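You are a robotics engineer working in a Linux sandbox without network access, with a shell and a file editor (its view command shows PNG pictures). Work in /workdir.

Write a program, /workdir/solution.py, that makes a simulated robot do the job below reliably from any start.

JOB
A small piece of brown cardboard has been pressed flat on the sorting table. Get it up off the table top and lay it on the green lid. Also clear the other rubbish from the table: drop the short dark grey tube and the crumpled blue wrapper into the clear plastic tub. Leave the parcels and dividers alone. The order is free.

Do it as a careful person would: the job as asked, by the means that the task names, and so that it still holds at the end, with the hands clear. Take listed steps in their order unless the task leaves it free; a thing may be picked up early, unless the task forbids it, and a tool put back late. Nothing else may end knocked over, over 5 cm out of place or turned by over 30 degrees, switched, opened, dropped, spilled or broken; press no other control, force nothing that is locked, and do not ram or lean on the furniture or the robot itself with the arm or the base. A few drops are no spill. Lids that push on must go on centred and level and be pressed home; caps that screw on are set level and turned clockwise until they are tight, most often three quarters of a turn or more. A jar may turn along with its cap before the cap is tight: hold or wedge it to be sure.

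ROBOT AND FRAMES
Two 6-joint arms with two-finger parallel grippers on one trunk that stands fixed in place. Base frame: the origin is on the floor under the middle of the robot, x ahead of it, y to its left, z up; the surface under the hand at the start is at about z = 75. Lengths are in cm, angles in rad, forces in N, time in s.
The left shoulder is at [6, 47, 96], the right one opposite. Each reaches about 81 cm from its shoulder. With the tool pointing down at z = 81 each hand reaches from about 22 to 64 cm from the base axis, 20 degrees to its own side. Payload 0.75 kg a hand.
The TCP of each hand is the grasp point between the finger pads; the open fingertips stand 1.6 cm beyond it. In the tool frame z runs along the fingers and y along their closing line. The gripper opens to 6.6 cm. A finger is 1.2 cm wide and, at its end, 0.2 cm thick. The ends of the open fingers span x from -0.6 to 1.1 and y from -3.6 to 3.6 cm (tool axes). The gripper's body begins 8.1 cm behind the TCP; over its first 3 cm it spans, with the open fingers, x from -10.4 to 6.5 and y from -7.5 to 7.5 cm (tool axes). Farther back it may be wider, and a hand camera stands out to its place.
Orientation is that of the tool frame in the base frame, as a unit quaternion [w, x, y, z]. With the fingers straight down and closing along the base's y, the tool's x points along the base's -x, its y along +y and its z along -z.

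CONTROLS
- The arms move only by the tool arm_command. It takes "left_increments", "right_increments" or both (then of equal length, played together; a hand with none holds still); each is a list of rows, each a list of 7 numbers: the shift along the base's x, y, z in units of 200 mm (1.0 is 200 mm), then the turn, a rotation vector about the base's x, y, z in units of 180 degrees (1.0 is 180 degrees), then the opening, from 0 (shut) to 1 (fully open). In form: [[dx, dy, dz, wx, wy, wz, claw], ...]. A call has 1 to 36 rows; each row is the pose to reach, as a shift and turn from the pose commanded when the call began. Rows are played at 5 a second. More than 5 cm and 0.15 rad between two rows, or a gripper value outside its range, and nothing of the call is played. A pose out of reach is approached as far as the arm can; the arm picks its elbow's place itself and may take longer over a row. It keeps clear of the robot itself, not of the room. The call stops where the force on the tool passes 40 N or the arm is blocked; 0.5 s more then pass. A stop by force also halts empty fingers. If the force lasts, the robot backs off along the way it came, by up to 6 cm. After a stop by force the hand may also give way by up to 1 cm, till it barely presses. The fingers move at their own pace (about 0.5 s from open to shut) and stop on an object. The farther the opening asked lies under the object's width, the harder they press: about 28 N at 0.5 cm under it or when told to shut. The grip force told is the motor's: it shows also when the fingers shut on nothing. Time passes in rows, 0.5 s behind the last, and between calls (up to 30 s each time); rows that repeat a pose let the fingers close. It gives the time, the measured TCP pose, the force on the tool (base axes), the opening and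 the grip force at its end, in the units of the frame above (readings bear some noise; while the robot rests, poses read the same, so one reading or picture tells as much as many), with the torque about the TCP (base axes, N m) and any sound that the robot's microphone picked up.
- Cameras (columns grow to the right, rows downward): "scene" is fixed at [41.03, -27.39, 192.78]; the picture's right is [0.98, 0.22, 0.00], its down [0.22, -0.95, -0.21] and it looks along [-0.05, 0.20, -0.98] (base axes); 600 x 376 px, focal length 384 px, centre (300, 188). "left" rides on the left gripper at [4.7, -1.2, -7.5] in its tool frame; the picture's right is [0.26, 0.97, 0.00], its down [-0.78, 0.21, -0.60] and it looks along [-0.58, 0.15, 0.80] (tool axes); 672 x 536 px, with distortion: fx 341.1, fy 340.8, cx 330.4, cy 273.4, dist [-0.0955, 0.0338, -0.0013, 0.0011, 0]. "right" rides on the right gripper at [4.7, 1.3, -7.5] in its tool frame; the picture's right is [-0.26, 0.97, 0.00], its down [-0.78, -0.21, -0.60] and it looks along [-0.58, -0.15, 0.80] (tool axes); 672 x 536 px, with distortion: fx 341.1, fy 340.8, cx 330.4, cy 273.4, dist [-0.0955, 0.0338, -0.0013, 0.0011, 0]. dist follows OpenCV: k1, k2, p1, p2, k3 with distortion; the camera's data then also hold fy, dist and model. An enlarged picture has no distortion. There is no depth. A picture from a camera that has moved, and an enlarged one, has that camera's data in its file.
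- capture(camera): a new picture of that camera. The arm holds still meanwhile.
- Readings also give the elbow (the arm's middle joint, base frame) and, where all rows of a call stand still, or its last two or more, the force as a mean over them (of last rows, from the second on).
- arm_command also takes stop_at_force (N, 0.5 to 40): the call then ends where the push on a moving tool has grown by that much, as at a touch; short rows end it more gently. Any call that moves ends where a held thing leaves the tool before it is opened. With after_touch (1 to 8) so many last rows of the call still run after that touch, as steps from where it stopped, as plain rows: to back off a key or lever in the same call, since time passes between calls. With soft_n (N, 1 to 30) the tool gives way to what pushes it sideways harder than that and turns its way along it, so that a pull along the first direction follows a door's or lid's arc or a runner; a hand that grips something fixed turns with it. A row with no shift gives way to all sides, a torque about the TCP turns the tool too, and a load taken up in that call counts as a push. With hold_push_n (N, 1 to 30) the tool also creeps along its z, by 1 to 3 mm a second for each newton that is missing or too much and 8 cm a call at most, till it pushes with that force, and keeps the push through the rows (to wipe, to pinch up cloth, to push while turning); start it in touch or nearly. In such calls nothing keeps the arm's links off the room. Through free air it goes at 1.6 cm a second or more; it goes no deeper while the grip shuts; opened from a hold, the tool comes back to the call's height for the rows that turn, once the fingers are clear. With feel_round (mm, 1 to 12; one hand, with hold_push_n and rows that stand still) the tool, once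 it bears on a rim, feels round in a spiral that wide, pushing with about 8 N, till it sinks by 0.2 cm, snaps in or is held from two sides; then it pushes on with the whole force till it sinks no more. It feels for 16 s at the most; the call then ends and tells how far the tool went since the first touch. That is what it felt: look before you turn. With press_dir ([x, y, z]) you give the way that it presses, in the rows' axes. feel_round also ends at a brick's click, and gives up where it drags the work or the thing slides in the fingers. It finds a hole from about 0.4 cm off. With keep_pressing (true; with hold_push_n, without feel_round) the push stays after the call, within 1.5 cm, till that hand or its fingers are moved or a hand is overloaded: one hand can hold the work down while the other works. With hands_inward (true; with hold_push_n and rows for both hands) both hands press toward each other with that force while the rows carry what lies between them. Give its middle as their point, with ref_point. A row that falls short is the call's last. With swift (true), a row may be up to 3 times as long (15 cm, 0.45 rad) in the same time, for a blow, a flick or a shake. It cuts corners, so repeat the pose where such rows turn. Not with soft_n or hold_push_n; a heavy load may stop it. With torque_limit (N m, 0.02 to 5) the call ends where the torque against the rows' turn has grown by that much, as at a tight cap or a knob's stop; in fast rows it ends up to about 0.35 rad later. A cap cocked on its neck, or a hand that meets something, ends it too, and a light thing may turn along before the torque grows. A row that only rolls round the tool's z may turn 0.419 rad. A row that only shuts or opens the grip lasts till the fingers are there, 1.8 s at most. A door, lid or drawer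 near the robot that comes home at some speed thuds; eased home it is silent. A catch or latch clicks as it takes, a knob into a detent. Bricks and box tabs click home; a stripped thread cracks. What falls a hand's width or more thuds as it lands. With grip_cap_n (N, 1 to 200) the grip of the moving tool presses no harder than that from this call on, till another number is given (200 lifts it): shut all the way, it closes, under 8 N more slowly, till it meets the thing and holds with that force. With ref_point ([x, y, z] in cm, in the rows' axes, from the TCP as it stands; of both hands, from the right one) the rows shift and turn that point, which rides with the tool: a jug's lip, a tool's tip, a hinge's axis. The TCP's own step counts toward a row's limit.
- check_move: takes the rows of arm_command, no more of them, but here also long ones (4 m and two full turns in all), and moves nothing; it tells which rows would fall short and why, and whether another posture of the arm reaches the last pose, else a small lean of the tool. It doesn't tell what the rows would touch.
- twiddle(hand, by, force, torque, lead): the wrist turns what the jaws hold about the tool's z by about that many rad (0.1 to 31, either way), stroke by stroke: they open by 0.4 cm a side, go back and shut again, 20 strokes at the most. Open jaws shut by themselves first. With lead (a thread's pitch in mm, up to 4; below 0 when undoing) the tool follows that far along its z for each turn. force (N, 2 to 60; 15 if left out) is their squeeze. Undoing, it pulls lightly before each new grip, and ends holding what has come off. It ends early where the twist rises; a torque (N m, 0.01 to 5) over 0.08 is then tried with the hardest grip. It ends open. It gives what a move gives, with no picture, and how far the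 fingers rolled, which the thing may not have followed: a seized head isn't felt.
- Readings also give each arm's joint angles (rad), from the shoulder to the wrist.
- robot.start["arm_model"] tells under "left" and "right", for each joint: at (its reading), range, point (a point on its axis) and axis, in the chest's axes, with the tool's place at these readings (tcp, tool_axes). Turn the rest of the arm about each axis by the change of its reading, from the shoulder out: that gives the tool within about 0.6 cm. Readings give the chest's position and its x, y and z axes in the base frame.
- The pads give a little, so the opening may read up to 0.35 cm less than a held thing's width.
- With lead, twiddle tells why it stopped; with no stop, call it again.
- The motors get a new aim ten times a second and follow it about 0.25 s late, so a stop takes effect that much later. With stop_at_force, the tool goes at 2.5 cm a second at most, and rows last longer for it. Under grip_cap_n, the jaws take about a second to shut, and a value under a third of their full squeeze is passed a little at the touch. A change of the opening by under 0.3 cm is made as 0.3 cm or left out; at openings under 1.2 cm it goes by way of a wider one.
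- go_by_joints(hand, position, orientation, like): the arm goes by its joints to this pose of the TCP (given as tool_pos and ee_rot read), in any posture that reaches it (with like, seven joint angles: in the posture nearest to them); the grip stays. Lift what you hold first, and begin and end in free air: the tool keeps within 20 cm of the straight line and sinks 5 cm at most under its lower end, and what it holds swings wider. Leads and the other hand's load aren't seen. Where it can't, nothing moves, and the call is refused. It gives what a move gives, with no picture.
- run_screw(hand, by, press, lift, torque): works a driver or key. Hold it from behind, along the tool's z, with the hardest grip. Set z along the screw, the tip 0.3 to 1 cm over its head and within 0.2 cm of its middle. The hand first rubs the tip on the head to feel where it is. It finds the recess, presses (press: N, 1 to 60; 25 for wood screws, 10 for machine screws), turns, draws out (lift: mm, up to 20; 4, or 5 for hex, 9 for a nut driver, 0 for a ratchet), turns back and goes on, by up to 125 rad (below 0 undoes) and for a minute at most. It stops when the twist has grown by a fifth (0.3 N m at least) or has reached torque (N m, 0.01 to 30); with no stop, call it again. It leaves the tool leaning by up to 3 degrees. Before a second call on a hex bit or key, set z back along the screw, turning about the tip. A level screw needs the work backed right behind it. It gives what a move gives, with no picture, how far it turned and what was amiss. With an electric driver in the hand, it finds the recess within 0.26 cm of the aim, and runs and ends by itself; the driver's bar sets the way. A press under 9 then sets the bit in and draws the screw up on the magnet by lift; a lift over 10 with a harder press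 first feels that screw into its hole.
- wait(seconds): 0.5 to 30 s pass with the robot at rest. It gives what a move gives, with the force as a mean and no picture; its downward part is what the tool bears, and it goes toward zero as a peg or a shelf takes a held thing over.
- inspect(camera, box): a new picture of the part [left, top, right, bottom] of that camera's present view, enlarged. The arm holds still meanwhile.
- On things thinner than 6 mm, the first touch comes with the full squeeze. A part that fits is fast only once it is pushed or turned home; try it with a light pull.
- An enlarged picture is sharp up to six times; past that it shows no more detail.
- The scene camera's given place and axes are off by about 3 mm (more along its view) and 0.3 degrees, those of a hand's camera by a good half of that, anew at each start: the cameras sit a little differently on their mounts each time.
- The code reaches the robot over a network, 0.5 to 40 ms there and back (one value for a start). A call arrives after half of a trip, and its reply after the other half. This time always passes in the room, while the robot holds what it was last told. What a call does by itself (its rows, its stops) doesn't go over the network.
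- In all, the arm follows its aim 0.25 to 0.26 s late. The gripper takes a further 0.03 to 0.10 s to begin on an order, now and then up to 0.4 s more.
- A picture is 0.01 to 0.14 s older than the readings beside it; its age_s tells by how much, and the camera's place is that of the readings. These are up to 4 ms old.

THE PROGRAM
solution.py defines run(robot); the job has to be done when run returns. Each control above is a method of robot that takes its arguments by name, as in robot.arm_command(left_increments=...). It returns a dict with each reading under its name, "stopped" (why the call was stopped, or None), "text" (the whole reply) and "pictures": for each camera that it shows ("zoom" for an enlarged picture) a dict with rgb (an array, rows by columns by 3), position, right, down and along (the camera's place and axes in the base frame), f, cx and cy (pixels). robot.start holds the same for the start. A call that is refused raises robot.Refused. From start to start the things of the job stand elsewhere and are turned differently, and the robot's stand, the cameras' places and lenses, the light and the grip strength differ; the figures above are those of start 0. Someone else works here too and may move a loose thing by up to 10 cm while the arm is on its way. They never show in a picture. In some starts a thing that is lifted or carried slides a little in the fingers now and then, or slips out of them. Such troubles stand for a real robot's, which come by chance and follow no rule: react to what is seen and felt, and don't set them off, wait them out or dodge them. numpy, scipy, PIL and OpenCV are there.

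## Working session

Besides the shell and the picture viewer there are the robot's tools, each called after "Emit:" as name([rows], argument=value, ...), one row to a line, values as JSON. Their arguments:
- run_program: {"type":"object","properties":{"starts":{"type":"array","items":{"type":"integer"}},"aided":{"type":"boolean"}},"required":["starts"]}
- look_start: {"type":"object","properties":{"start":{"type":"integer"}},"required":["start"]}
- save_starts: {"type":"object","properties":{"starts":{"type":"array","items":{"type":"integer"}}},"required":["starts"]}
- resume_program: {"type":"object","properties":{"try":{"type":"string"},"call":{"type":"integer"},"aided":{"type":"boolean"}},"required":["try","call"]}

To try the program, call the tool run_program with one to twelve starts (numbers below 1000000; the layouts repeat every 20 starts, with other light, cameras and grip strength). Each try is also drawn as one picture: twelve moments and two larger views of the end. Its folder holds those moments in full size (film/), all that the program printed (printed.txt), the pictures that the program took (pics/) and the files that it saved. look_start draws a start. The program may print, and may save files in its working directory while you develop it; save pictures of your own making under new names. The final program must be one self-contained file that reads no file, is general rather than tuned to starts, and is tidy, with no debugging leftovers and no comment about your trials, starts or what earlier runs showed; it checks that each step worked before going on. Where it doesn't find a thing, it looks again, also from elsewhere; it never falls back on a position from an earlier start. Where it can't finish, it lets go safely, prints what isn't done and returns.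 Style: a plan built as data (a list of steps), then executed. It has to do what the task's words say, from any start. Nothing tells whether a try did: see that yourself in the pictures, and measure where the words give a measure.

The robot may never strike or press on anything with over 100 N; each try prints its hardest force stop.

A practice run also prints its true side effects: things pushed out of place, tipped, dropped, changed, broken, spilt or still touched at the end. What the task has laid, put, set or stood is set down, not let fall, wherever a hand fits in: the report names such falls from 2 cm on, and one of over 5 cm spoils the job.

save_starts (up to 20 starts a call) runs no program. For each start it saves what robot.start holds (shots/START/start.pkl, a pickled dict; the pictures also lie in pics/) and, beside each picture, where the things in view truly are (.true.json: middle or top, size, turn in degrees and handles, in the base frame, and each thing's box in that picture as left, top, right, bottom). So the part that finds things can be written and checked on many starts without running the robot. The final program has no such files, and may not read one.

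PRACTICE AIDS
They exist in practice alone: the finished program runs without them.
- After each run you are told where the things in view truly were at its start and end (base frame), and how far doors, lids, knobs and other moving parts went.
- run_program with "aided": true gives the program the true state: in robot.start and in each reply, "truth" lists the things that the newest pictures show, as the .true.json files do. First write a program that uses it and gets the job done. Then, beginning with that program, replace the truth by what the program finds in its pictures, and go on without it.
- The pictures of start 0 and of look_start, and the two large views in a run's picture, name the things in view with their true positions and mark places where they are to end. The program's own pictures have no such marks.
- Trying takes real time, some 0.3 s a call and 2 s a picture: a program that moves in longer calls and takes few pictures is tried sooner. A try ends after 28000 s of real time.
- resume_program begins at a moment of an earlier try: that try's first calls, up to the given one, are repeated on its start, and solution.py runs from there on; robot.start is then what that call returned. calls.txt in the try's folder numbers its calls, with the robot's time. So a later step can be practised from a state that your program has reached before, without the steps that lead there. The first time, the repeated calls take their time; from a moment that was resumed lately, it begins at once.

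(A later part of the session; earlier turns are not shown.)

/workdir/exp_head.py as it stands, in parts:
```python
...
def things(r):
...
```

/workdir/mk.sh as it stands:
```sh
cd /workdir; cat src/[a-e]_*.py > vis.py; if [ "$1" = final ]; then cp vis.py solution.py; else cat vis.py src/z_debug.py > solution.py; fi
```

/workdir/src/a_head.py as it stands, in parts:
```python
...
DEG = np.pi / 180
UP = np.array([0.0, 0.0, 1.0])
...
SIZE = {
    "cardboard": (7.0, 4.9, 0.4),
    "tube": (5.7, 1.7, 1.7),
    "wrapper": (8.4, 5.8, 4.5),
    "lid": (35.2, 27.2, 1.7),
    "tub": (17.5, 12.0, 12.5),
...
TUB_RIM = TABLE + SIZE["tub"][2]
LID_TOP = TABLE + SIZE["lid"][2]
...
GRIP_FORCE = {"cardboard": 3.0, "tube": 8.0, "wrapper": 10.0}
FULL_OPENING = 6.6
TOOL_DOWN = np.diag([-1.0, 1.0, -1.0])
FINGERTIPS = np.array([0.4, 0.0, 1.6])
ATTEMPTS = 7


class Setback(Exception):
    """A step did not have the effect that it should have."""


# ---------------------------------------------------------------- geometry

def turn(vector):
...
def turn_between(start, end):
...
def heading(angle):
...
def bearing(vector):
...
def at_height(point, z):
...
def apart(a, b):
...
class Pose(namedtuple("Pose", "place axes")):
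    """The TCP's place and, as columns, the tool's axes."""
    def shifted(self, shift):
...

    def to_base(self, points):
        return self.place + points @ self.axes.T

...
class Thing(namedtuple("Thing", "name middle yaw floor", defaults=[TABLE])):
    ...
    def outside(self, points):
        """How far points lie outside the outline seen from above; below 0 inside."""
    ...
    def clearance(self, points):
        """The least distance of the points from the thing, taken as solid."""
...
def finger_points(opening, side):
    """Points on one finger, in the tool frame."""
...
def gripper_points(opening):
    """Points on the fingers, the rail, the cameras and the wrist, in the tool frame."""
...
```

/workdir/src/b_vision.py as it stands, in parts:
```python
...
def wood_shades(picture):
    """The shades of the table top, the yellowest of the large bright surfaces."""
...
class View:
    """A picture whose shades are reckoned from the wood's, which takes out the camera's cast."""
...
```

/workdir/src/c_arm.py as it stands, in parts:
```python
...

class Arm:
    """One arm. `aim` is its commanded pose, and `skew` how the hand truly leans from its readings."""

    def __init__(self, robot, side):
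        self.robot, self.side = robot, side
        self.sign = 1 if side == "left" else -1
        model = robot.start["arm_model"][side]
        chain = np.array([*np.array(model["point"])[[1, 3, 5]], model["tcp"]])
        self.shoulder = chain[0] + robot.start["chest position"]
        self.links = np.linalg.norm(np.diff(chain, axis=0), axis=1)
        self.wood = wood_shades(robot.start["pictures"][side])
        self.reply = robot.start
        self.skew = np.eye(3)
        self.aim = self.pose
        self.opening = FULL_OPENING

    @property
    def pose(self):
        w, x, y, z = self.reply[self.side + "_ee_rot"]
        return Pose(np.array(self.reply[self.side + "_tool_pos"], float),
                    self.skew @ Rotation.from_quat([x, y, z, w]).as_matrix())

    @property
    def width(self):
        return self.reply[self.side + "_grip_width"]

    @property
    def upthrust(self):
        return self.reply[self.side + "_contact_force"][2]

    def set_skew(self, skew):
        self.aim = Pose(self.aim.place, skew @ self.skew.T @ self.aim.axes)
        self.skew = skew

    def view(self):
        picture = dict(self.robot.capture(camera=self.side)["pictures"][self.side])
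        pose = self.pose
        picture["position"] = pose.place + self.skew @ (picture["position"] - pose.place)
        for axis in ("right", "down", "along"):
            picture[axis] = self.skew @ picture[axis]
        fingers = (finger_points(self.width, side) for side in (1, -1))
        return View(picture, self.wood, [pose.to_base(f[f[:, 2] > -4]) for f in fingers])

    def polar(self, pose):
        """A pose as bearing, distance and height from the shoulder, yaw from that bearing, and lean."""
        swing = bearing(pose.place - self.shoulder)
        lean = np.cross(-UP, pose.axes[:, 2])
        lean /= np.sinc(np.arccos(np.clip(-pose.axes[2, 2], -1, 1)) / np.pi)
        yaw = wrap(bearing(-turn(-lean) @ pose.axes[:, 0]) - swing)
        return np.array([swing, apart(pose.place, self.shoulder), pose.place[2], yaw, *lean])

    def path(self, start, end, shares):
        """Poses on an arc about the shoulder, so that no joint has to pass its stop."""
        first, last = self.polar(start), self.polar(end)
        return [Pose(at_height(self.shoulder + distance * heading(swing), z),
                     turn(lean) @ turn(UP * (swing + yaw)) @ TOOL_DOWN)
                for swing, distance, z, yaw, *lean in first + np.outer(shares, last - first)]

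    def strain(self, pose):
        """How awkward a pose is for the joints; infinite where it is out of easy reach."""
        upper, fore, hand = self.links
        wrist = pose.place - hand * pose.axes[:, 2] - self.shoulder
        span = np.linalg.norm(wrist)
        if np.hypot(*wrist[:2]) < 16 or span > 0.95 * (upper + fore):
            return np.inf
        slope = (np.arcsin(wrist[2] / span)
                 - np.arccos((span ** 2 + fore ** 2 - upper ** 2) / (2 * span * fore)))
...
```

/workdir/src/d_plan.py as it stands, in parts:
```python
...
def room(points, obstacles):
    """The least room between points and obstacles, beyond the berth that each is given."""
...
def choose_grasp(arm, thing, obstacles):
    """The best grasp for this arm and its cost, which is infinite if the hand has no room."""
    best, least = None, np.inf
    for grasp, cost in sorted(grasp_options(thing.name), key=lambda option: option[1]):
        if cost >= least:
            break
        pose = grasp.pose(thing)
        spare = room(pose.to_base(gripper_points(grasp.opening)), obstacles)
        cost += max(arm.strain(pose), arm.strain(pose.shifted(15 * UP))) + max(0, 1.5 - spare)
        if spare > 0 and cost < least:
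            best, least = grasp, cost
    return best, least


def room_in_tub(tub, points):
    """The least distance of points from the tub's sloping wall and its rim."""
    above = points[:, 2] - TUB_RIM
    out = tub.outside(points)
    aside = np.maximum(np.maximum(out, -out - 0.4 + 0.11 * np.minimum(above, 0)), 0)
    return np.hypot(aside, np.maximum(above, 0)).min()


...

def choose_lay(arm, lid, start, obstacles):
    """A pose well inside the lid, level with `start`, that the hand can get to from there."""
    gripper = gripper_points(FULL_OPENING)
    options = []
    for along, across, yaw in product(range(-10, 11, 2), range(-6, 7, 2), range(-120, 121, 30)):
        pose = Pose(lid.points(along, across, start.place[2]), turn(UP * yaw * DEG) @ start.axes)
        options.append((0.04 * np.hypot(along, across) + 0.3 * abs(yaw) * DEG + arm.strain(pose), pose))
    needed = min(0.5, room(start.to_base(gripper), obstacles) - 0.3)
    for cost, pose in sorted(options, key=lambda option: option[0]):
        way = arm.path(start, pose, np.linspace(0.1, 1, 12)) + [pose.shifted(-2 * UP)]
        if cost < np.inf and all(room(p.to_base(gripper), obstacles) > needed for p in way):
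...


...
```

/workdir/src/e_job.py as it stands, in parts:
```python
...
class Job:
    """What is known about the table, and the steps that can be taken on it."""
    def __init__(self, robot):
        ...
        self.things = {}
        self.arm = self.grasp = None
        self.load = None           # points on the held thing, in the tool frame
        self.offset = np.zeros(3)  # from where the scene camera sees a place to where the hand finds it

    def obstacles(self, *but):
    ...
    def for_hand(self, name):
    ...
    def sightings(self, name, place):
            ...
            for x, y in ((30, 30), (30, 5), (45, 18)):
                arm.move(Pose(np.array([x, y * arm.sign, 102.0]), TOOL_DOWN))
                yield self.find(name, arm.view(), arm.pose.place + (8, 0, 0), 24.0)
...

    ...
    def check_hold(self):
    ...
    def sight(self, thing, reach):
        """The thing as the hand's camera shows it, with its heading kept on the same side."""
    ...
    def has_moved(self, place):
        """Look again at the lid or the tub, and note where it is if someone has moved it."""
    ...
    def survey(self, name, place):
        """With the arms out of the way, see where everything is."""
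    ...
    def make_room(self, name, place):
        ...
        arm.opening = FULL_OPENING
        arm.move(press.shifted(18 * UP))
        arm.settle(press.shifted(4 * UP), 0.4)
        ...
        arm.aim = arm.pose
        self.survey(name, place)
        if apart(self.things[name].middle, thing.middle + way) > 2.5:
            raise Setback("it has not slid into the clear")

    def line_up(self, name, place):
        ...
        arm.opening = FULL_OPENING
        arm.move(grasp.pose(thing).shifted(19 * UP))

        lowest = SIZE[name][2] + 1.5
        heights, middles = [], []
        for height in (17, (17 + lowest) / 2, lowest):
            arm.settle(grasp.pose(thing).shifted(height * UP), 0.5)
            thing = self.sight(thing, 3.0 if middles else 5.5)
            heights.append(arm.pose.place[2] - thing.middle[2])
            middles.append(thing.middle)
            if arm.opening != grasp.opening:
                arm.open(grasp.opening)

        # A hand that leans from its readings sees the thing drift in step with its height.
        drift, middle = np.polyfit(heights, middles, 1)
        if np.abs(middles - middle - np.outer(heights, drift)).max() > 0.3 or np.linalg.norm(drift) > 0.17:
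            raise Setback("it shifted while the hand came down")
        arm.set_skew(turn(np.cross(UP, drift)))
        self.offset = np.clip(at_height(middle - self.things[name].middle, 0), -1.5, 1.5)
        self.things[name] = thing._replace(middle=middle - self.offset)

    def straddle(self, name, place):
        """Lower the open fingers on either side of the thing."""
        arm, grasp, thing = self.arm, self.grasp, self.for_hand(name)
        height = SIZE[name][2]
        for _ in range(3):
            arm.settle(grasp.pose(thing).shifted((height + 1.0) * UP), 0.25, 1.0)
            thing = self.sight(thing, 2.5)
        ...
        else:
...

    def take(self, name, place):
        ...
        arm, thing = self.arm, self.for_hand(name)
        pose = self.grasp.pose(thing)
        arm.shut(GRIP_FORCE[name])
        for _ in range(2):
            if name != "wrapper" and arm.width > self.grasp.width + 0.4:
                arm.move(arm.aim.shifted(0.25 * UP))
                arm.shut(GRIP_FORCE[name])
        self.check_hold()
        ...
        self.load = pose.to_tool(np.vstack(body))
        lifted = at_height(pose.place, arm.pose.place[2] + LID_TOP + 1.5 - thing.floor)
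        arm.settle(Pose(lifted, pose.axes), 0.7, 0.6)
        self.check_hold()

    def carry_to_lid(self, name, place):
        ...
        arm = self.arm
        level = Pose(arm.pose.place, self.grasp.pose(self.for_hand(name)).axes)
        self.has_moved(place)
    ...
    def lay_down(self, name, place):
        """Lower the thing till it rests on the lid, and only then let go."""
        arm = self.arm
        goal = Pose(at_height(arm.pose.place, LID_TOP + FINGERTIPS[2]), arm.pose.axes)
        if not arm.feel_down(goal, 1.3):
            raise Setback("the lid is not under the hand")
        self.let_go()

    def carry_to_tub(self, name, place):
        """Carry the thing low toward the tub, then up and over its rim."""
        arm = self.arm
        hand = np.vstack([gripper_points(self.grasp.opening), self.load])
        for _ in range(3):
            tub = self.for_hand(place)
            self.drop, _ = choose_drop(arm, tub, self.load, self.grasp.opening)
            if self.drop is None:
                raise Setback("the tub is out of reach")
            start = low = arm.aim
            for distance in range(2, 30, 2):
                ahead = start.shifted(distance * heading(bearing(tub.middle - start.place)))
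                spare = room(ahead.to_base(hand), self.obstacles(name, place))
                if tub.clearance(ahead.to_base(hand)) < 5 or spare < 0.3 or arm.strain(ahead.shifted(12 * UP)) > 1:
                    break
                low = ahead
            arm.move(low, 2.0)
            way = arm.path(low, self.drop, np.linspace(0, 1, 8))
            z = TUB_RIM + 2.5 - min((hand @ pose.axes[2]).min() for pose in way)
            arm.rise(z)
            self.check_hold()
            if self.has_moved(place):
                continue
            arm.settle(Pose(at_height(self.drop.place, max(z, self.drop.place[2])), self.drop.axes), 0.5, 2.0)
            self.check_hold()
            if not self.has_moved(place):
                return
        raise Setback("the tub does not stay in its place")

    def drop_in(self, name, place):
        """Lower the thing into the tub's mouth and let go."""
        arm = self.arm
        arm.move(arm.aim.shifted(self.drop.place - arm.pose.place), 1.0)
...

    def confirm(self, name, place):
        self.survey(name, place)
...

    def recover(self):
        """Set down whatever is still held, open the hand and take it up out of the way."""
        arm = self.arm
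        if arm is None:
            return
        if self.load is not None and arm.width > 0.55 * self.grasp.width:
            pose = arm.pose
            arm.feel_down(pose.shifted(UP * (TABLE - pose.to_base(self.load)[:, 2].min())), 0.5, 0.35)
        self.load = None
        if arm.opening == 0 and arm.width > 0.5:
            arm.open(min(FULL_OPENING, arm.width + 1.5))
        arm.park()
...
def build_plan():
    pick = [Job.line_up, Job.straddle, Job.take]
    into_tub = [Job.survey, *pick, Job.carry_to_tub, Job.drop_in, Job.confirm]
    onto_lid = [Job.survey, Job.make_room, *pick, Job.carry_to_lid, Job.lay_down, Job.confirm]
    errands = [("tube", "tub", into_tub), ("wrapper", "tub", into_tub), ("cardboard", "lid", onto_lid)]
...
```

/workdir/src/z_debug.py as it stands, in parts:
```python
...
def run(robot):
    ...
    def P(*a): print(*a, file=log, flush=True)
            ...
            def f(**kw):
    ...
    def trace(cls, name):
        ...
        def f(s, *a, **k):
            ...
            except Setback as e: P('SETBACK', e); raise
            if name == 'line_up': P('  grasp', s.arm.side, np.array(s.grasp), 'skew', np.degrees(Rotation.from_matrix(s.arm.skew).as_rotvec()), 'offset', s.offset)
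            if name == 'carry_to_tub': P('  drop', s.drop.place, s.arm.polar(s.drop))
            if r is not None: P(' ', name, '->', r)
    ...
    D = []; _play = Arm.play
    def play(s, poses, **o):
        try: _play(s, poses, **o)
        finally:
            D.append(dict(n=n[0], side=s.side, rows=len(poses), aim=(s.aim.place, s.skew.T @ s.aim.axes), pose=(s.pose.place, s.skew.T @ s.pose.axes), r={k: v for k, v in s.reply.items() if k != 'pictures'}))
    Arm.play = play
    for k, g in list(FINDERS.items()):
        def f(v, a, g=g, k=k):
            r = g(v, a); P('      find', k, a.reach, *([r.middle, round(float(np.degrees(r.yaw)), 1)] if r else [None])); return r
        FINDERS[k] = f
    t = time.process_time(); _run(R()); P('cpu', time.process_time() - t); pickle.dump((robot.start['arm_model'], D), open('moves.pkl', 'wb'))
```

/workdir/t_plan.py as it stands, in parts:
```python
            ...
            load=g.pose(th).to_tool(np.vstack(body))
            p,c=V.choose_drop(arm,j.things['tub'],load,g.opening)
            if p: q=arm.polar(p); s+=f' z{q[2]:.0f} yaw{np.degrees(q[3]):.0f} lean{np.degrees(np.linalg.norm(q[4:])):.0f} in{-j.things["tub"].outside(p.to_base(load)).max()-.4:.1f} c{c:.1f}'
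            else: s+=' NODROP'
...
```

View /workdir/v/t23.png

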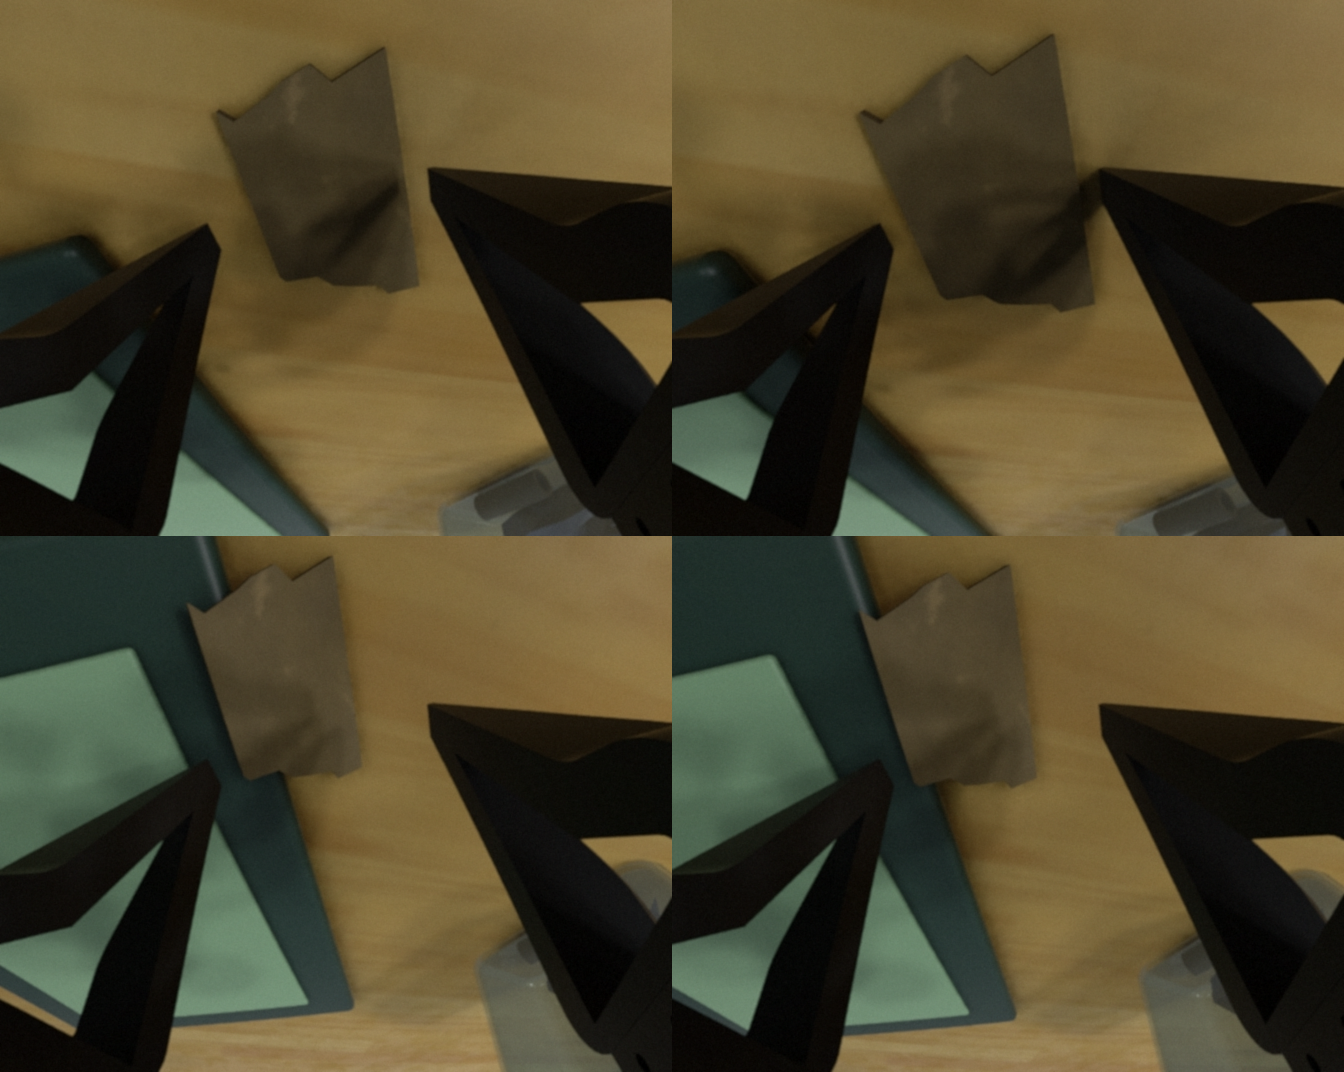

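```bash
cd /workdir && cp -r src src_v1 && python3 - <<'E'
s=open('src/a_head.py').read()
s=s.replace('''    def to_base(self, points):
        return self.place''','''    def level_with(self, z):
        return Pose(at_height(self.place, z), self.axes)

    def backed(self, height, slant=0.0):
        """The pose drawn back along the fingers till it is that much higher."""
        way = self.axes @ (-slant, 0, 1)
        return self.shifted(way * height / way[2])

    def twist_to(self, other):
        return np.append(other.place - self.place, turn_between(self.axes, other.axes))

    def twisted(self, twist):
        return Pose(self.place + twist[:3], turn(twist[3:]) @ self.axes)

    def to_base(self, points):
        return self.place''')
s=s.replace('''ATTEMPTS = 7
''','''ATTEMPTS = 7

# How far each joint trails its command while it turns.
JOINT_LAG = np.array([0.15, 0.9, 0.0, 0.45, 0.2, 0.25, 0.2]) * DEG
# Where each arm points while it rests; the left one keeps away from the parcels on its side.
REST_BEARING = {"left": 0.1, "right": -0.7}
# The hand comes in at this slant from its camera's side, which keeps the thing in full view.
SLANT = 0.2
''')
open('src/a_head.py','w').write(s)

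s=open('src/c_arm.py').read()
a=s.index("class Arm:"); b=s.index("    def polar(")
s=s[:a]+'''class Arm:
    """One arm. `order` is its commanded pose, and `tilt` how the hand truly leans from its readings."""

    def __init__(self, robot, side):
        self.robot, self.side = robot, side
        self.model = {key: np.array(value) for key, value in robot.start["arm_model"][side].items()}
        chain = np.array([*self.model["point"][[1, 3, 5]], self.model["tcp"]])
        self.shoulder = chain[0] + robot.start["chest position"]
        self.links = np.linalg.norm(np.diff(chain, axis=0), axis=1)
        self.wood = wood_shades(robot.start["pictures"][side])
        self.reply = robot.start
        self.tilt = np.zeros(3)
        self.order = self.pose
        self.opening = FULL_OPENING

    def skew(self, place):
        """The turn from the hand as read to the true hand; it swings round with the arm."""
        return turn(turn(UP * bearing(place - self.shoulder)) @ self.tilt)

    def add_skew(self, vector):
        self.tilt += turn(-UP * bearing(self.pose.place - self.shoulder)) @ vector

    def as_read(self, pose):
        return Pose(pose.place, self.skew(pose.place).T @ pose.axes)

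    @property
    def pose(self):
        place = np.array(self.reply[self.side + "_tool_pos"], float)
        w, x, y, z = self.reply[self.side + "_ee_rot"]
        return Pose(place, self.skew(place) @ Rotation.from_quat([x, y, z, w]).as_matrix())

    @property
    def width(self):
        return self.reply[self.side + "_grip_width"]

    @property
    def upthrust(self):
        return self.reply[self.side + "_contact_force"][2]

    def view(self):
        picture = dict(self.robot.capture(camera=self.side)["pictures"][self.side])
        pose = self.pose
        skew = self.skew(pose.place)
        picture["position"] = pose.place + skew @ (picture["position"] - pose.place)
        for axis in ("right", "down", "along"):
            picture[axis] = skew @ picture[axis]
        fingers = (finger_points(self.width, side) for side in (1, -1))
        return View(picture, self.wood, [pose.to_base(f[f[:, 2] > -4]) for f in fingers])

    def jacobian(self):
        """The tool's shift and turn for a unit turn of each joint."""
        points, axes = np.vstack([self.model["point"], self.model["tcp"]]), self.model["axis"].copy()
        for joint, angle in enumerate(self.reply[self.side + "_joint angles"] - self.model["at"]):
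            rotation = turn(angle * axes[joint]).T
            points[joint:] = points[joint] + (points[joint:] - points[joint]) @ rotation
            axes[joint:] = axes[joint:] @ rotation
        return np.hstack([np.cross(axes, points[-1] - points[:-1]), axes]).T

'''+s[b:]
a=s.index("    def play(")
s=s[:a]+'''    def play(self, orders, **options):
        units = np.repeat([20, np.pi], 3)
        claw = min(1.0, self.opening / FULL_OPENING)
        for first in range(0, len(orders), 36):
            part = orders[first:first + 36]
            rows = [np.append(self.order.twist_to(order) / units, claw).tolist() for order in part]
            self.reply = self.robot.arm_command(**{self.side + "_increments": rows}, **options)
            self.order = part[-1]
            if self.reply["stopped"]:
                self.order = self.as_read(self.pose)
                raise Setback(self.reply["stopped"])

    def move(self, goal, pace=3.0, urge=4.0):
        """Go to a pose at about `pace` cm a row, leading each joint by what its friction takes.

        A joint that keeps its direction keeps its present lead, up to `urge` times the usual one.
        """
        start, jacobian = self.pose, self.jacobian()
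        inverse = np.linalg.pinv(jacobian)
        samples = self.path(start, goal, np.linspace(0, 1, 11))
        twists = 10 * np.array([a.twist_to(b) for a, b in zip(samples, samples[1:])])
        way = inverse @ twists[0]
        sense = np.sign(way) * (np.abs(way) > 0.001)
        lag = np.clip(inverse @ self.as_read(start).twist_to(self.order), -urge * JOINT_LAG, urge * JOINT_LAG)
        lead = jacobian @ (lag + sense * np.maximum(JOINT_LAG - sense * lag, 0))
        rows = (np.linalg.norm(twists.reshape(-1, 2, 3), axis=2) / (pace, 0.09)).max()
        time = np.linspace(0, 1, int(rows) + 2)
        poses = self.path(start, goal, time * time * (3 - 2 * time))
        self.play([self.as_read(pose).twisted(lead) for pose in poses])

    def settle(self, goal, within, pace=3.0):
        for _ in range(6):
            self.move(goal, pace)
            miss = np.linalg.norm(goal.place - self.pose.place)
            if miss < within:
                return
        if miss > within + 1:
            raise Setback("the hand does not get to its place")

    def feel_down(self, goal, beyond, step=0.25):
        """Sink toward `goal` till the hand rests on something, or is `beyond` below it."""
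        friction = max(self.upthrust, 5.0)
        for _ in range(int((self.pose.place[2] - goal.place[2] + beyond + 2.5) / step)):
            before = self.pose.place[2]
            if before < goal.place[2] - beyond:
                return False
            self.move(goal.backed(before - goal.place[2] - step))
            sunk = before - self.pose.place[2]
            if self.upthrust > friction + (4 if sunk < 0.4 * step else 9):
                break
            if sunk > 0.8 * step:
                friction = max(friction, min(self.upthrust, friction + 1.5))
        self.play([self.as_read(self.pose)])
        return True

    def drag(self, way):
        """Draw the fingertips along a surface, pressing lightly on it."""
        start = self.pose
        for share in np.linspace(0, 1, int(np.linalg.norm(way) / 0.5) + 2):
            self.move(start.shifted(share * way).level_with(self.pose.place[2] - 0.7), urge=1.0)

    def open(self, opening):
        self.opening = opening
        self.play([self.order] * 3)

    def shut(self, force):
        self.opening = 0.0
        self.play([self.order] * 3, grip_cap_n=force)
        self.let_fingers_stop()

    def let_fingers_stop(self):
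        for _ in range(5):
            before = self.width
            self.play([self.order] * 2)
            if abs(before - self.width) < 0.05:
                return

    def rise(self, z):
        if self.pose.place[2] < z - 0.5:
            self.move(self.pose.level_with(z), 2.0)

    def park(self):
        """Go up and back to the shoulder, clear of the table and of the scene camera's view."""
        swing = REST_BEARING[self.side]
        rest = Pose(self.shoulder + 23 * heading(swing) + 10 * UP, turn(UP * swing) @ TOOL_DOWN)
        if apart(self.pose.place, rest.place) > 4:
            self.rise(TUB_RIM + 10)
            self.move(rest)
'''
open('src/c_arm.py','w').write(s)

s=open('src/d_plan.py').read()
a=s.index("        spare = room(pose.to_base(gripper_points(grasp.opening))"); b=s.index("        if spare > 0 and cost < least:\n            best, least = grasp")
s=s[:a]+'''        way = [pose.backed(height, SLANT) for height in (0, 3, 7, 12)] + [pose.shifted(6 * UP)]
        spare = room(np.vstack([p.to_base(gripper_points(grasp.opening)) for p in way]), obstacles)
        cost += max(arm.strain(p) for p in way) + max(0, 1.5 - spare)
'''+s[b:]
a=s.index("def room_in_tub"); b=s.index("def choose_lay")
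s=s[:a]+'''def over_rim(pose, points):
    """The height at which these points of the tool frame clear the tub's rim."""
    return TUB_RIM + 2.5 - (points @ pose.axes[2]).min()


def choose_drop(arm, tub, load, hand):
    """An easy pose just over the rim, from which the load falls well inside the tub."""
    swing = bearing(tub.middle - arm.shoulder)
    best, least = None, np.inf
    for lean, yaw, nearer in product(range(0, 66, 8), range(-150, 151, 15), (0, 1, 2, 3.5)):
        axes = turn(lean * DEG * heading(swing - np.pi / 2)) @ turn(UP * (swing + yaw * DEG)) @ TOOL_DOWN
        pose = Pose(tub.middle - nearer * heading(swing) - axes @ load.mean(0), axes)
        pose = pose.level_with(over_rim(pose, hand))
        inside = -tub.outside(pose.to_base(load)).max() - 0.4
        cost = (0.6 * lean * DEG + 0.15 * nearer + 0.08 * (pose.place[2] - TUB_RIM)
                + 0.7 * max(0, 2.6 - inside))
        if inside > 0.3 and abs(axes[2, 1]) < np.sin(22 * DEG) and cost + arm.strain(pose) < least:
            best, least = pose, cost + arm.strain(pose)
    if best is None:
        raise Setback("the tub is out of reach")
    return best


'''+s[b:]
open('src/d_plan.py','w').write(s)

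s=open('src/e_job.py').read()
s=s.replace("        self.arm = self.grasp = None\n","        self.arm = self.grasp = None\n        self.source = None         # the pose in which the held thing was taken\n")
s=s.replace("np.array([x, y * arm.sign, 102.0])","np.array([x, y * np.sign(arm.shoulder[1]), 102.0])")
a=s.index("        arm.move(press.shifted(18 * UP))"); b=s.index("        self.survey(name, place)\n        if apart")
s=s[:a]+'''        arm.move(press.backed(5, SLANT).level_with(TUB_RIM + 8))
        arm.settle(press.backed(5, SLANT), 0.6)
        press = press.shifted(self.sight(thing, 3.5).middle - thing.middle)
        arm.shut(GRIP_FORCE[name])
        arm.settle(press.backed(2.2), 0.4)
        if not arm.feel_down(press, 1.0):
            raise Setback("the fingertips do not meet it")
        arm.drag(way)
'''+s[b:]
a=s.index("        arm.move(grasp.pose(thing).shifted(19 * UP))"); b=s.index("        self.offset = np.clip(")
s=s[:a]+'''        lowest = SIZE[name][2] + 1.5
        levels = np.linspace(lowest - 12 * grasp.pose(thing).axes[2, 2], lowest, 3)
        arm.move(grasp.pose(thing).backed(levels[0], SLANT).level_with(TUB_RIM + 9))
        places, middles = [], []
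        for level in levels:
            arm.settle(grasp.pose(thing).backed(level, SLANT), 0.7)
            thing = self.sight(thing, 3.5 if middles else 6.5)
            places.append(arm.pose.place)
            middles.append(thing.middle)
            if arm.opening != grasp.opening:
                arm.open(grasp.opening)

        # A hand that leans from its readings sees the thing drift in step with its height.
        heights = np.subtract(places, middles)[:, 2]
        course = np.polyfit(heights, places, 1)[0]
        drift, middle = np.polyfit(heights, middles, 1)
        skew = np.cross(course, drift) / (course @ (course - drift))
        if np.abs(middles - middle - np.outer(heights, drift)).max() > 0.3 or np.linalg.norm(skew) > 0.25:
            raise Setback("it shifted while the hand came down")
        arm.add_skew(skew)
'''+s[b:]
s=s.replace("arm.settle(grasp.pose(thing).shifted((height + 1.0) * UP), 0.25, 1.0)","arm.settle(grasp.pose(thing).backed(height + 1.0), 0.25, 1.0)")
s=s.replace("        pose = self.grasp.pose(thing)\n        arm.shut","        pose = self.grasp.pose(thing)\n        arm.shut")
s=s.replace("                arm.move(arm.aim.shifted(0.25 * UP))\n                arm.shut(GRIP_FORCE[name])","                arm.play([arm.order.shifted(0.3 * UP)])\n                arm.let_fingers_stop()")
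s=s.replace('''        lifted = at_height(pose.place, arm.pose.place[2] + LID_TOP + 1.5 - thing.floor)
        arm.settle(Pose(lifted, pose.axes), 0.7, 0.6)''','''        self.source = Pose(arm.pose.place, pose.axes)
        arm.settle(self.source.shifted((LID_TOP + 1.5 - thing.floor) * UP), 0.5, 0.6)''')
s=s.replace("level = Pose(arm.pose.place, self.grasp.pose(self.for_hand(name)).axes)","level = Pose(arm.pose.place, self.source.axes)")
s=s.replace("        goal = Pose(at_height(arm.pose.place, LID_TOP + FINGERTIPS[2]), arm.pose.axes)\n        if not arm.feel_down(goal, 1.3):","        if not arm.feel_down(arm.pose.level_with(LID_TOP + FINGERTIPS[2]), 1.3):")
a=s.index("    def carry_to_tub"); b=s.index("    def confirm")
s=s[:a]+'''    def carry_to_tub(self, name, place):
        """Carry the thing low toward the tub, then up and over its rim."""
        arm = self.arm
        hand = np.vstack([gripper_points(self.grasp.opening), self.load])
        for _ in range(3):
            tub = self.for_hand(place)
            drop = choose_drop(arm, tub, self.load, hand)
            start = low = arm.pose
            for distance in range(2, 30, 2):
                ahead = start.shifted(distance * heading(bearing(tub.middle - start.place)))
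                spare = room(ahead.to_base(hand), self.obstacles(name, place))
                if tub.clearance(ahead.to_base(hand)) < 5 or spare < 0.3 or arm.strain(ahead.shifted(12 * UP)) > 1:
                    break
                low = ahead
            arm.move(low, 2.0)
            z = max(over_rim(pose, hand) for pose in arm.path(low, drop, np.linspace(0, 1, 8))) + 1
            arm.rise(z)
            self.check_hold()
            if self.has_moved(place):
                continue
            arm.move(drop.level_with(z), 2.0)
            arm.settle(drop, 0.7)
            self.check_hold()
            if not self.has_moved(place):
                return
        raise Setback("the tub does not stay in its place")

    def let_go(self, name, place):
        self.arm.open(self.grasp.opening)
        self.load = None

'''+s[b:]
s=s.replace('''            raise Setback("the lid is not under the hand")
        self.let_go()''','''            raise Setback("the lid is not under the hand")''')
s=s.replace("Lower the thing till it rests on the lid, and only then let go.","Lower the thing till it rests on the lid.")
a=s.index("    def recover"); b=s.index("        self.load = None\n        if arm.opening == 0")
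s=s[:a]+'''    def recover(self):
        """Put back whatever is still held, open the hand and take it up out of the way."""
        arm = self.arm
        if arm is None:
            return
        arm.let_fingers_stop()
        if self.load is not None and arm.width > 0.55 * self.grasp.width:
            arm.move(self.source.level_with(max(arm.pose.place[2], self.source.place[2] + 2) + 1), 2.0)
            arm.settle(self.source.shifted(2 * UP), 0.7)
            arm.feel_down(self.source, 0.0)
'''+s[b:]
s=s.replace("Job.carry_to_tub, Job.drop_in, Job.confirm","Job.carry_to_tub, Job.let_go, Job.confirm").replace("Job.lay_down, Job.confirm","Job.lay_down, Job.let_go, Job.confirm")
open('src/e_job.py','w').write(s)

s=open('src/z_debug.py').read()
s=s.replace("np.degrees(Rotation.from_matrix(s.arm.skew).as_rotvec())","np.degrees(s.arm.tilt)").replace("drop_in","let_go")
s=s.replace("P('  drop', s.drop.place, s.arm.polar(s.drop))","P('  drop', s.arm.polar(s.arm.pose))")
s=s.replace("aim=(s.aim.place, s.skew.T @ s.aim.axes), pose=(s.pose.place, s.skew.T @ s.pose.axes)","aim=tuple(s.order), pose=tuple(s.as_read(s.pose))")
s=s.replace("    Arm.play = play\n","""    Arm.play = play
    _move = Arm.move
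    def move(s, goal, *a, **k):
        _move(s, goal, *a, **k); e = goal.twist_to(s.pose); D[-1]['miss'] = e
        log.seek(log.tell() - 1); P('miss', e[:3], np.degrees(e[3:]).round(1))
    Arm.move = move
""")
open('src/z_debug.py','w').write(s)
E
grep -n "aim\b" src/[a-e]*.py; sh mk.sh; python3 - <<'E'
s=open('/workdir/t_plan.py').read()
s=s.replace("p,c=V.choose_drop(arm,j.things['tub'],load,g.opening)","p=V.choose_drop(arm,j.things['tub'],load,np.vstack([V.gripper_points(g.opening),load]))").replace(" c{c:.1f}","")
open('/workdir/t_plan.py','w').write(s)
E
python3 t_plan.py
```

```text
0 [0 0 0] 0.28 z93 yaw0 lean32 in2.9 | [180   0   0] 0.14 z93 yaw30 lean32 in2.5 | [180   0   0] 0.05 edge 25.0 0.1s
1 [180   0   0] 0.18 z92 yaw0 lean16 in4.0 | [180   0 -20] 0.82 z93 yaw15 lean24 in2.7 | [180  10   0] 0.37 edge 16.6 0.2s
2 [0 0 0] 0.12 z93 yaw0 lean24 in2.6 | [180   0   0] 0.00 z93 yaw90 lean16 in2.6 | [0 0 0] 0.02 edge 20.6 0.1s
3 [0 0 0] 0.12 z93 yaw0 lean40 in4.1 | [180  15   0] 0.28 z94 yaw15 lean40 in2.5 | [180   0   0] 0.06 edge 20.8 0.1s
4 [  0 -15   0] 0.51 z92 yaw0 lean16 in2.7 | [180   0   0] 0.05 z93 yaw-90 lean16 in2.7 | [0 0 0] 0.03 edge 21.4 0.1s
5 [0 0 0] 0.11 z93 yaw0 lean32 in2.6 | [0 0 0] 0.16 z93 yaw30 lean40 in2.5 | [0 0 0] 0.06 edge 25.4 0.1s
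6 [0 0 0] 0.13 z94 yaw0 lean56 in4.0 | [0 0 0] 0.03 z94 yaw15 lean56 in2.7 | [0 0 0] 0.00 edge 21.5 0.1s
7 [0 0 0] 0.14 z93 yaw0 lean40 in2.8 | [0 0 0] 0.10 z93 yaw30 lean40 in2.3 | [0 0 0] 0.15 edge 20.6 0.1s
8 [0 0 0] 0.13 z92 yaw0 lean8 in2.9 | [0 0 0] 0.13 z92 yaw45 lean8 in2.7 | [0 0 0] 0.45 edge 14.8 0.1s
9 [0 0 0] 0.14 z94 yaw0 lean56 in3.2 | [0 0 0] 0.00 z94 yaw-15 lean56 in1.7 | [180  10   0] 0.22 edge 21.6 0.1s
10 [0 0 0] 0.11 z93 yaw0 lean40 in3.6 | [180   0   0] 0.01 z93 yaw15 lean40 in2.6 | [0 0 0] 0.16 edge 25.4 0.1s
11 [  0   0 -12] 0.55 z93 yaw0 lean24 in2.8 | [0 0 0] 0.25 z93 yaw-45 lean24 in2.8 | [180   0   0] 0.80 edge 20.6 0.1s
12 [0 0 0] 0.12 z93 yaw0 lean48 in3.0 | [0 0 0] 0.05 z93 yaw-30 lean48 in2.5 | None inf edge 20.6 0.1s
13 [0 0 0] 0.13 z93 yaw0 lean24 in2.7 | [180  15   0] 0.52 z93 yaw-45 lean24 in2.8 | None inf edge 16.2 0.1s
14 [0 0 0] 0.12 z93 yaw0 lean48 in4.5 | [180   0   0] 0.11 z94 yaw0 lean48 in2.6 | [0 0 0] 0.08 edge 21.4 0.1s
15 [  0 -30   0] 1.25 z93 yaw0 lean16 in4.6 | [0 0 0] 0.25 z92 yaw0 lean16 in2.6 | [0 0 0] 0.07 edge 21.4 0.3s
16 [0 0 0] 0.13 z93 yaw15 lean24 in2.6 | [0 0 0] 0.33 z93 yaw-60 lean24 in2.4 | [180   0   0] 0.15 edge 20.2 0.1s
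17 [0 0 0] 0.13 z93 yaw0 lean32 in3.5 | [180   0   0] 0.02 z93 yaw30 lean32 in2.6 | [0 0 0] 0.14 edge 21.9 0.1s
18 [0 0 0] 0.14 z92 yaw0 lean16 in2.7 | [ 0 30 10] 1.20 z94 yaw30 lean16 in2.7 | [180  10   0] 0.51 edge 17.0 0.2s
19 [180  15   0] 0.51 z93 yaw0 lean16 in4.0 | [0 0 0] 0.05 z92 yaw15 lean16 in2.7 | [0 0 0] 0.12 edge 27.8 0.1s
```

Emit:
run_program(starts=[23,25,26,27,29,32,33,34,35,36,37,38], aided=true)

```text
start 23: the program ran to its end; ended at 726 s after 606 calls; force stops 1, the hardest at 40 N; side effects: blue film is still touched; picture: runs/010_start23/film.png
truly, at the start (base frame, cm): cardboard scrap middle [34.1, -21.4, 75.2], turned -173.0 degrees; storage bin lid middle [62.2, -26.3, 75.8], turned -65.0 degrees; spent roll core middle [38.0, 22.0, 75.8], turned -60.0 degrees; plastic tub middle [58.0, 6.4, 81.2], turned -113.0 degrees; crumpled wrapper middle [25.7, 9.4, 77.2], turned 123.0 degrees
truly, at the end (base frame, cm): cardboard scrap middle [56.5, -28.9, 76.9], turned -172.0 degrees; storage bin lid middle [63.1, -25.7, 75.8], turned -65.0 degrees; spent roll core middle [50.8, 6.8, 76.2], turned -121.0 degrees; plastic tub middle [53.6, 6.2, 81.2], turned -119.0 degrees; crumpled wrapper middle [28.9, 48.0, 107.3], turned -177.0 degrees; parcel middle [60.1, 72.2, 114.4], turned -97.0 degrees; parcel middle [60.9, 73.9, 105.4], turned -86.0 degrees; parcel middle [60.4, 74.6, 96.5], turned -96.0 degrees
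tube, carry_to_tub: the tub does not stay in its place
tube, straddle: stopped in row 2 (left hand): the force on the tool passed its limit at 40 N (the readings are from after the stop); the commanded pose is now the measured one
tube, carry_to_tub: row 1 steps farther than a row can; nothing moved
tube, line_up: it is not where it was seen
tube, carry_to_tub: the tub does not stay in its place
tube, carry_to_tub: row 1 steps farther than a row can; nothing moved
wrapper, carry_to_tub: row 1 steps farther than a row can; nothing moved
wrapper, carry_to_tub: row 1 steps farther than a row can; nothing moved
wrapper, carry_to_tub: the hand does not get to its place
wrapper, survey: the wrapper is nowhere to be seen
wrapper, survey: the wrapper is nowhere to be seen
wrapper, survey: the wrapper is nowhere to be seen
wrapper, survey: the wrapper is nowhere to be seen
Not done: the wrapper could not be brought to the tub.

start 25: the program ran to its end; ended at 237 s after 200 calls; force stops 0; side effects: none; picture: runs/010_start25/film.png
truly, at the start (base frame, cm): cardboard scrap middle [30.5, -11.6, 75.2], turned 18.0 degrees; storage bin lid middle [56.6, -24.5, 75.8], turned 167.0 degrees; spent roll core middle [43.0, 27.0, 75.8], turned -60.0 degrees; plastic tub middle [59.7, 13.9, 81.2], turned 124.0 degrees; crumpled wrapper middle [34.2, -0.3, 77.2], turned -83.0 degrees
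truly, at the end (base frame, cm): cardboard scrap middle [53.4, -22.9, 76.9], turned 20.0 degrees; storage bin lid middle [56.6, -23.6, 75.8], turned 167.0 degrees; plastic tub middle [59.7, 13.9, 81.2], turned 124.0 degrees; crumpled wrapper middle [59.6, 14.1, 77.6], turned 26.0 degrees
cardboard, take: stopped in row 7 (right hand): the held thing left the tool; the commanded pose is now the measured one
cardboard, carry_to_lid: stopped in row 11 (right hand): the held thing left the tool; the commanded pose is now the measured one
Done: the tube and the wrapper are in the tub, and the cardboard lies on the lid.

start 26: the program ran to its end; ended at 191 s after 149 calls; force stops 0; side effects: none; picture: runs/010_start26/film.png
truly, at the start (base frame, cm): cardboard scrap middle [30.5, -9.1, 75.2], turned 54.0 degrees; storage bin lid middle [58.5, -23.7, 75.8], turned -61.0 degrees; spent roll core middle [38.0, 17.0, 75.8], turned -60.0 degrees; plastic tub middle [63.9, 8.2, 81.2], turned 76.0 degrees; crumpled wrapper middle [27.2, 5.7, 77.2], turned -53.0 degrees
truly, at the end (base frame, cm): cardboard scrap middle [55.5, -26.1, 76.9], turned 54.0 degrees; storage bin lid middle [59.3, -23.9, 75.8], turned -61.0 degrees; plastic tub middle [63.9, 8.2, 81.2], turned 76.0 degrees; crumpled wrapper middle [64.0, 7.7, 77.3], turned -15.0 degrees
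cardboard, carry_to_lid: stopped in row 11 (right hand): the held thing left the tool; the commanded pose is now the measured one
Done: the tube and the wrapper are in the tub, and the cardboard lies on the lid.

start 27: the program ran to its end; ended at 288 s after 249 calls; force stops 0; side effects: none; picture: runs/010_start27/film.png
truly, at the start (base frame, cm): cardboard scrap middle [27.5, -10.6, 75.2], turned 140.0 degrees; storage bin lid middle [61.3, -23.4, 75.8], turned -11.0 degrees; spent roll core middle [38.0, 12.0, 75.8], turned -60.0 degrees; plastic tub middle [60.0, 10.4, 81.2], turned 136.0 degrees; crumpled wrapper middle [27.8, 1.9, 77.2], turned -127.0 degrees
truly, at the end (base frame, cm): cardboard scrap middle [53.9, -25.4, 76.9], turned 135.0 degrees; storage bin lid middle [60.9, -23.7, 75.8], turned -11.0 degrees; spent roll core middle [57.2, 12.9, 76.2], turned 136.0 degrees; plastic tub middle [60.0, 10.4, 81.2], turned 136.0 degrees; crumpled wrapper middle [61.7, 11.5, 77.6], turned 67.0 degrees
cardboard, straddle: it is not where it was seen
cardboard, straddle: the fingers do not come down beside it
Done: the tube and the wrapper are in the tub, and the cardboard lies on the lid.

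start 29: the program ran to its end; ended at 179 s after 142 calls; force stops 0; side effects: none; picture: runs/010_start29/film.png
truly, at the start (base frame, cm): cardboard scrap middle [26.6, -29.3, 75.2], turned -123.0 degrees; storage bin lid middle [52.0, -34.7, 75.8], turned -17.0 degrees; spent roll core middle [38.0, 12.0, 75.8], turned -60.0 degrees; plastic tub middle [60.9, -0.6, 81.2], turned -13.0 degrees; crumpled wrapper middle [29.2, 1.1, 77.2], turned -70.0 degrees
truly, at the end (base frame, cm): cardboard scrap middle [52.2, -34.4, 76.9], turned -126.0 degrees; storage bin lid middle [52.4, -35.0, 75.8], turned -17.0 degrees; spent roll core middle [64.3, -2.8, 76.2], turned -14.0 degrees; plastic tub middle [61.0, -0.6, 81.2], turned -13.0 degrees; crumpled wrapper middle [61.7, 1.7, 77.6], turned -113.0 degrees; parcel middle [60.4, 64.6, 96.5], turned -96.0 degrees; parcel middle [59.9, 66.3, 88.1], turned -85.0 degrees; parcel middle [58.2, 65.4, 79.5], turned -92.0 degrees
tube, line_up: it is not where it was seen
Done: the tube and the wrapper are in the tub, and the cardboard lies on the lid.

start 32: the program ran to its end; ended at 236 s after 186 calls; force stops 0; side effects: none; picture: runs/010_start32/film.png
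truly, at the start (base frame, cm): cardboard scrap middle [24.0, -14.1, 75.2], turned -89.0 degrees; storage bin lid middle [58.8, -28.9, 75.8], turned -29.0 degrees; spent roll core middle [38.0, 22.0, 75.8], turned -60.0 degrees; plastic tub middle [64.3, 13.4, 81.2], turned 160.0 degrees; crumpled wrapper middle [36.3, 6.7, 77.2], turned -84.0 degrees
truly, at the end (base frame, cm): cardboard scrap middle [55.6, -30.2, 76.9], turned -90.0 degrees; storage bin lid middle [59.5, -28.8, 75.8], turned -30.0 degrees; spent roll core middle [63.5, 10.4, 76.2], turned 102.0 degrees; plastic tub middle [64.4, 13.4, 81.2], turned 160.0 degrees; crumpled wrapper middle [65.1, 15.3, 77.6], turned 28.0 degrees; parcel middle [60.1, 72.2, 114.4], turned -97.0 degrees; parcel middle [60.9, 73.9, 105.4], turned -86.0 degrees; parcel middle [60.4, 74.6, 96.5], turned -96.0 degrees
tube, line_up: it is not where it was seen
Done: the tube and the wrapper are in the tub, and the cardboard lies on the lid.

start 33: the program ran to its end; ended at 226 s after 175 calls; force stops 0; side effects: none; picture: runs/010_start33/film.png
truly, at the start (base frame, cm): cardboard scrap middle [24.0, -3.4, 75.2], turned -87.0 degrees; storage bin lid middle [49.3, -23.1, 75.8], turned -102.0 degrees; spent roll core middle [33.0, 22.0, 75.8], turned -60.0 degrees; plastic tub middle [54.7, 13.0, 81.2], turned 1.0 degrees; crumpled wrapper middle [40.9, 2.7, 77.2], turned -5.0 degrees
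truly, at the end (base frame, cm): cardboard scrap middle [47.8, -23.7, 76.9], turned -86.0 degrees; storage bin lid middle [49.7, -23.0, 75.8], turned -102.0 degrees; spent roll core middle [55.4, 15.2, 76.2], turned 56.0 degrees; plastic tub middle [54.7, 13.0, 81.2], turned 1.0 degrees; crumpled wrapper middle [54.3, 9.5, 78.1], turned 40.0 degrees
Done: the tube and the wrapper are in the tub, and the cardboard lies on the lid.

start 34: the program ran to its end; ended at 246 s after 205 calls; force stops 1, the hardest at 40 N; side effects: none; picture: runs/010_start34/film.png
truly, at the start (base frame, cm): cardboard scrap middle [27.7, -22.2, 75.2], turned 0.0 degrees; storage bin lid middle [55.1, -19.4, 75.8], turned -20.0 degrees; spent roll core middle [38.0, 22.0, 75.8], turned -60.0 degrees; plastic tub middle [65.0, 13.8, 81.2], turned -124.0 degrees; crumpled wrapper middle [29.2, 0.6, 77.2], turned 53.0 degrees
truly, at the end (base frame, cm): cardboard scrap middle [53.8, -21.0, 76.9], turned 1.0 degrees; storage bin lid middle [55.2, -18.8, 75.8], turned -20.0 degrees; spent roll core middle [65.1, 13.7, 76.2], turned 11.0 degrees; plastic tub middle [65.1, 13.8, 81.2], turned -124.0 degrees; crumpled wrapper middle [70.0, 12.7, 79.5], turned 16.0 degrees; parcel middle [60.4, 74.5, 96.5], turned -96.0 degrees
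tube, line_up: it is not where it was seen
tube, confirm: the tube is nowhere to be seen
cardboard, straddle: stopped in row 2 (right hand): the force on the tool passed its limit at 40 N (the readings are from after the stop); the commanded pose is now the measured one
Done: the tube and the wrapper are in the tub, and the cardboard lies on the lid.

start 35: the program ran to its end; ended at 185 s after 153 calls; force stops 0; side effects: none; picture: runs/010_start35/film.png
truly, at the start (base frame, cm): cardboard scrap middle [27.1, -19.0, 75.2], turned 58.0 degrees; storage bin lid middle [55.4, -41.7, 75.8], turned -108.0 degrees; spent roll core middle [38.0, 12.0, 75.8], turned -60.0 degrees; plastic tub middle [52.4, 11.5, 81.2], turned -125.0 degrees; crumpled wrapper middle [26.9, -1.5, 77.2], turned -74.0 degrees
truly, at the end (base frame, cm): cardboard scrap middle [54.5, -41.4, 76.9], turned 58.0 degrees; storage bin lid middle [55.8, -42.0, 75.8], turned -108.0 degrees; spent roll core middle [50.7, 15.4, 76.2], turned -169.0 degrees; plastic tub middle [52.4, 11.5, 81.2], turned -125.0 degrees; crumpled wrapper middle [52.2, 9.9, 78.2], turned -8.0 degrees
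tube, straddle: it is not where it was seen
Done: the tube and the wrapper are in the tub, and the cardboard lies on the lid.

start 36: the program ran to its end; ended at 157 s after 129 calls; force stops 0; side effects: none; picture: runs/010_start36/film.png
truly, at the start (base frame, cm): cardboard scrap middle [28.9, -16.2, 75.2], turned 146.0 degrees; storage bin lid middle [61.0, -22.2, 75.8], turned 92.0 degrees; spent roll core middle [38.0, 17.0, 75.8], turned -60.0 degrees; plastic tub middle [52.2, 7.1, 81.2], turned 152.0 degrees; crumpled wrapper middle [32.4, -2.8, 77.2], turned -115.0 degrees
truly, at the end (base frame, cm): cardboard scrap middle [54.8, -23.9, 76.9], turned 146.0 degrees; storage bin lid middle [61.0, -22.3, 75.8], turned 92.0 degrees; spent roll core middle [53.8, 7.2, 76.2], turned -125.0 degrees; plastic tub middle [52.2, 7.1, 81.2], turned 152.0 degrees; crumpled wrapper middle [51.6, 4.5, 78.5], turned -119.0 degrees
Done: the tube and the wrapper are in the tub, and the cardboard lies on the lid.

start 37: the program ran to its end; ended at 580 s after 522 calls; force stops 0; side effects: none; picture: runs/010_start37/film.png
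truly, at the start (base frame, cm): cardboard scrap middle [30.7, -27.2, 75.2], turned 110.0 degrees; storage bin lid middle [63.6, -26.8, 75.8], turned -56.0 degrees; spent roll core middle [38.0, 17.0, 75.8], turned -60.0 degrees; plastic tub middle [56.5, 8.4, 81.2], turned -98.0 degrees; crumpled wrapper middle [29.0, 7.0, 77.2], turned 125.0 degrees
truly, at the end (base frame, cm): cardboard scrap middle [25.4, -32.3, 75.2], turned 90.0 degrees; storage bin lid middle [63.6, -26.8, 75.8], turned -56.0 degrees; spent roll core middle [57.4, 12.2, 76.2], turned -98.0 degrees; plastic tub middle [56.5, 8.4, 81.2], turned -98.0 degrees; crumpled wrapper middle [56.4, 7.6, 77.6], turned 163.0 degrees
tube, line_up: it is not where it was seen
cardboard, straddle: the fingers do not come down beside it
cardboard, straddle: the fingers do not come down beside it
cardboard, straddle: the fingers do not come down beside it
cardboard, take: it is not between the fingers, which read 0.03 cm
cardboard, take: it is not between the fingers, which read 0.0 cm
cardboard, straddle: the fingers do not come down beside it
cardboard, take: it is not between the fingers, which read 0.0 cm
Not done: the cardboard could not be brought to the lid.

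start 38: the program ran to its end; ended at 169 s after 135 calls; force stops 0; side effects: none; picture: runs/010_start38/film.png
truly, at the start (base frame, cm): cardboard scrap middle [24.6, -17.7, 75.2], turned 137.0 degrees; storage bin lid middle [57.1, -27.0, 75.8], turned -39.0 degrees; spent roll core middle [33.0, 17.0, 75.8], turned -60.0 degrees; plastic tub middle [52.8, 14.3, 81.2], turned -69.0 degrees; crumpled wrapper middle [24.2, 0.9, 77.2], turned 55.0 degrees
truly, at the end (base frame, cm): cardboard scrap middle [53.4, -27.0, 76.9], turned 138.0 degrees; storage bin lid middle [57.3, -27.1, 75.8], turned -39.0 degrees; spent roll core middle [55.8, 18.1, 76.2], turned -45.0 degrees; plastic tub middle [52.8, 14.3, 81.2], turned -70.0 degrees; crumpled wrapper middle [50.5, 13.3, 78.2], turned 21.0 degrees
Done: the tube and the wrapper are in the tub, and the cardboard lies on the lid.
```

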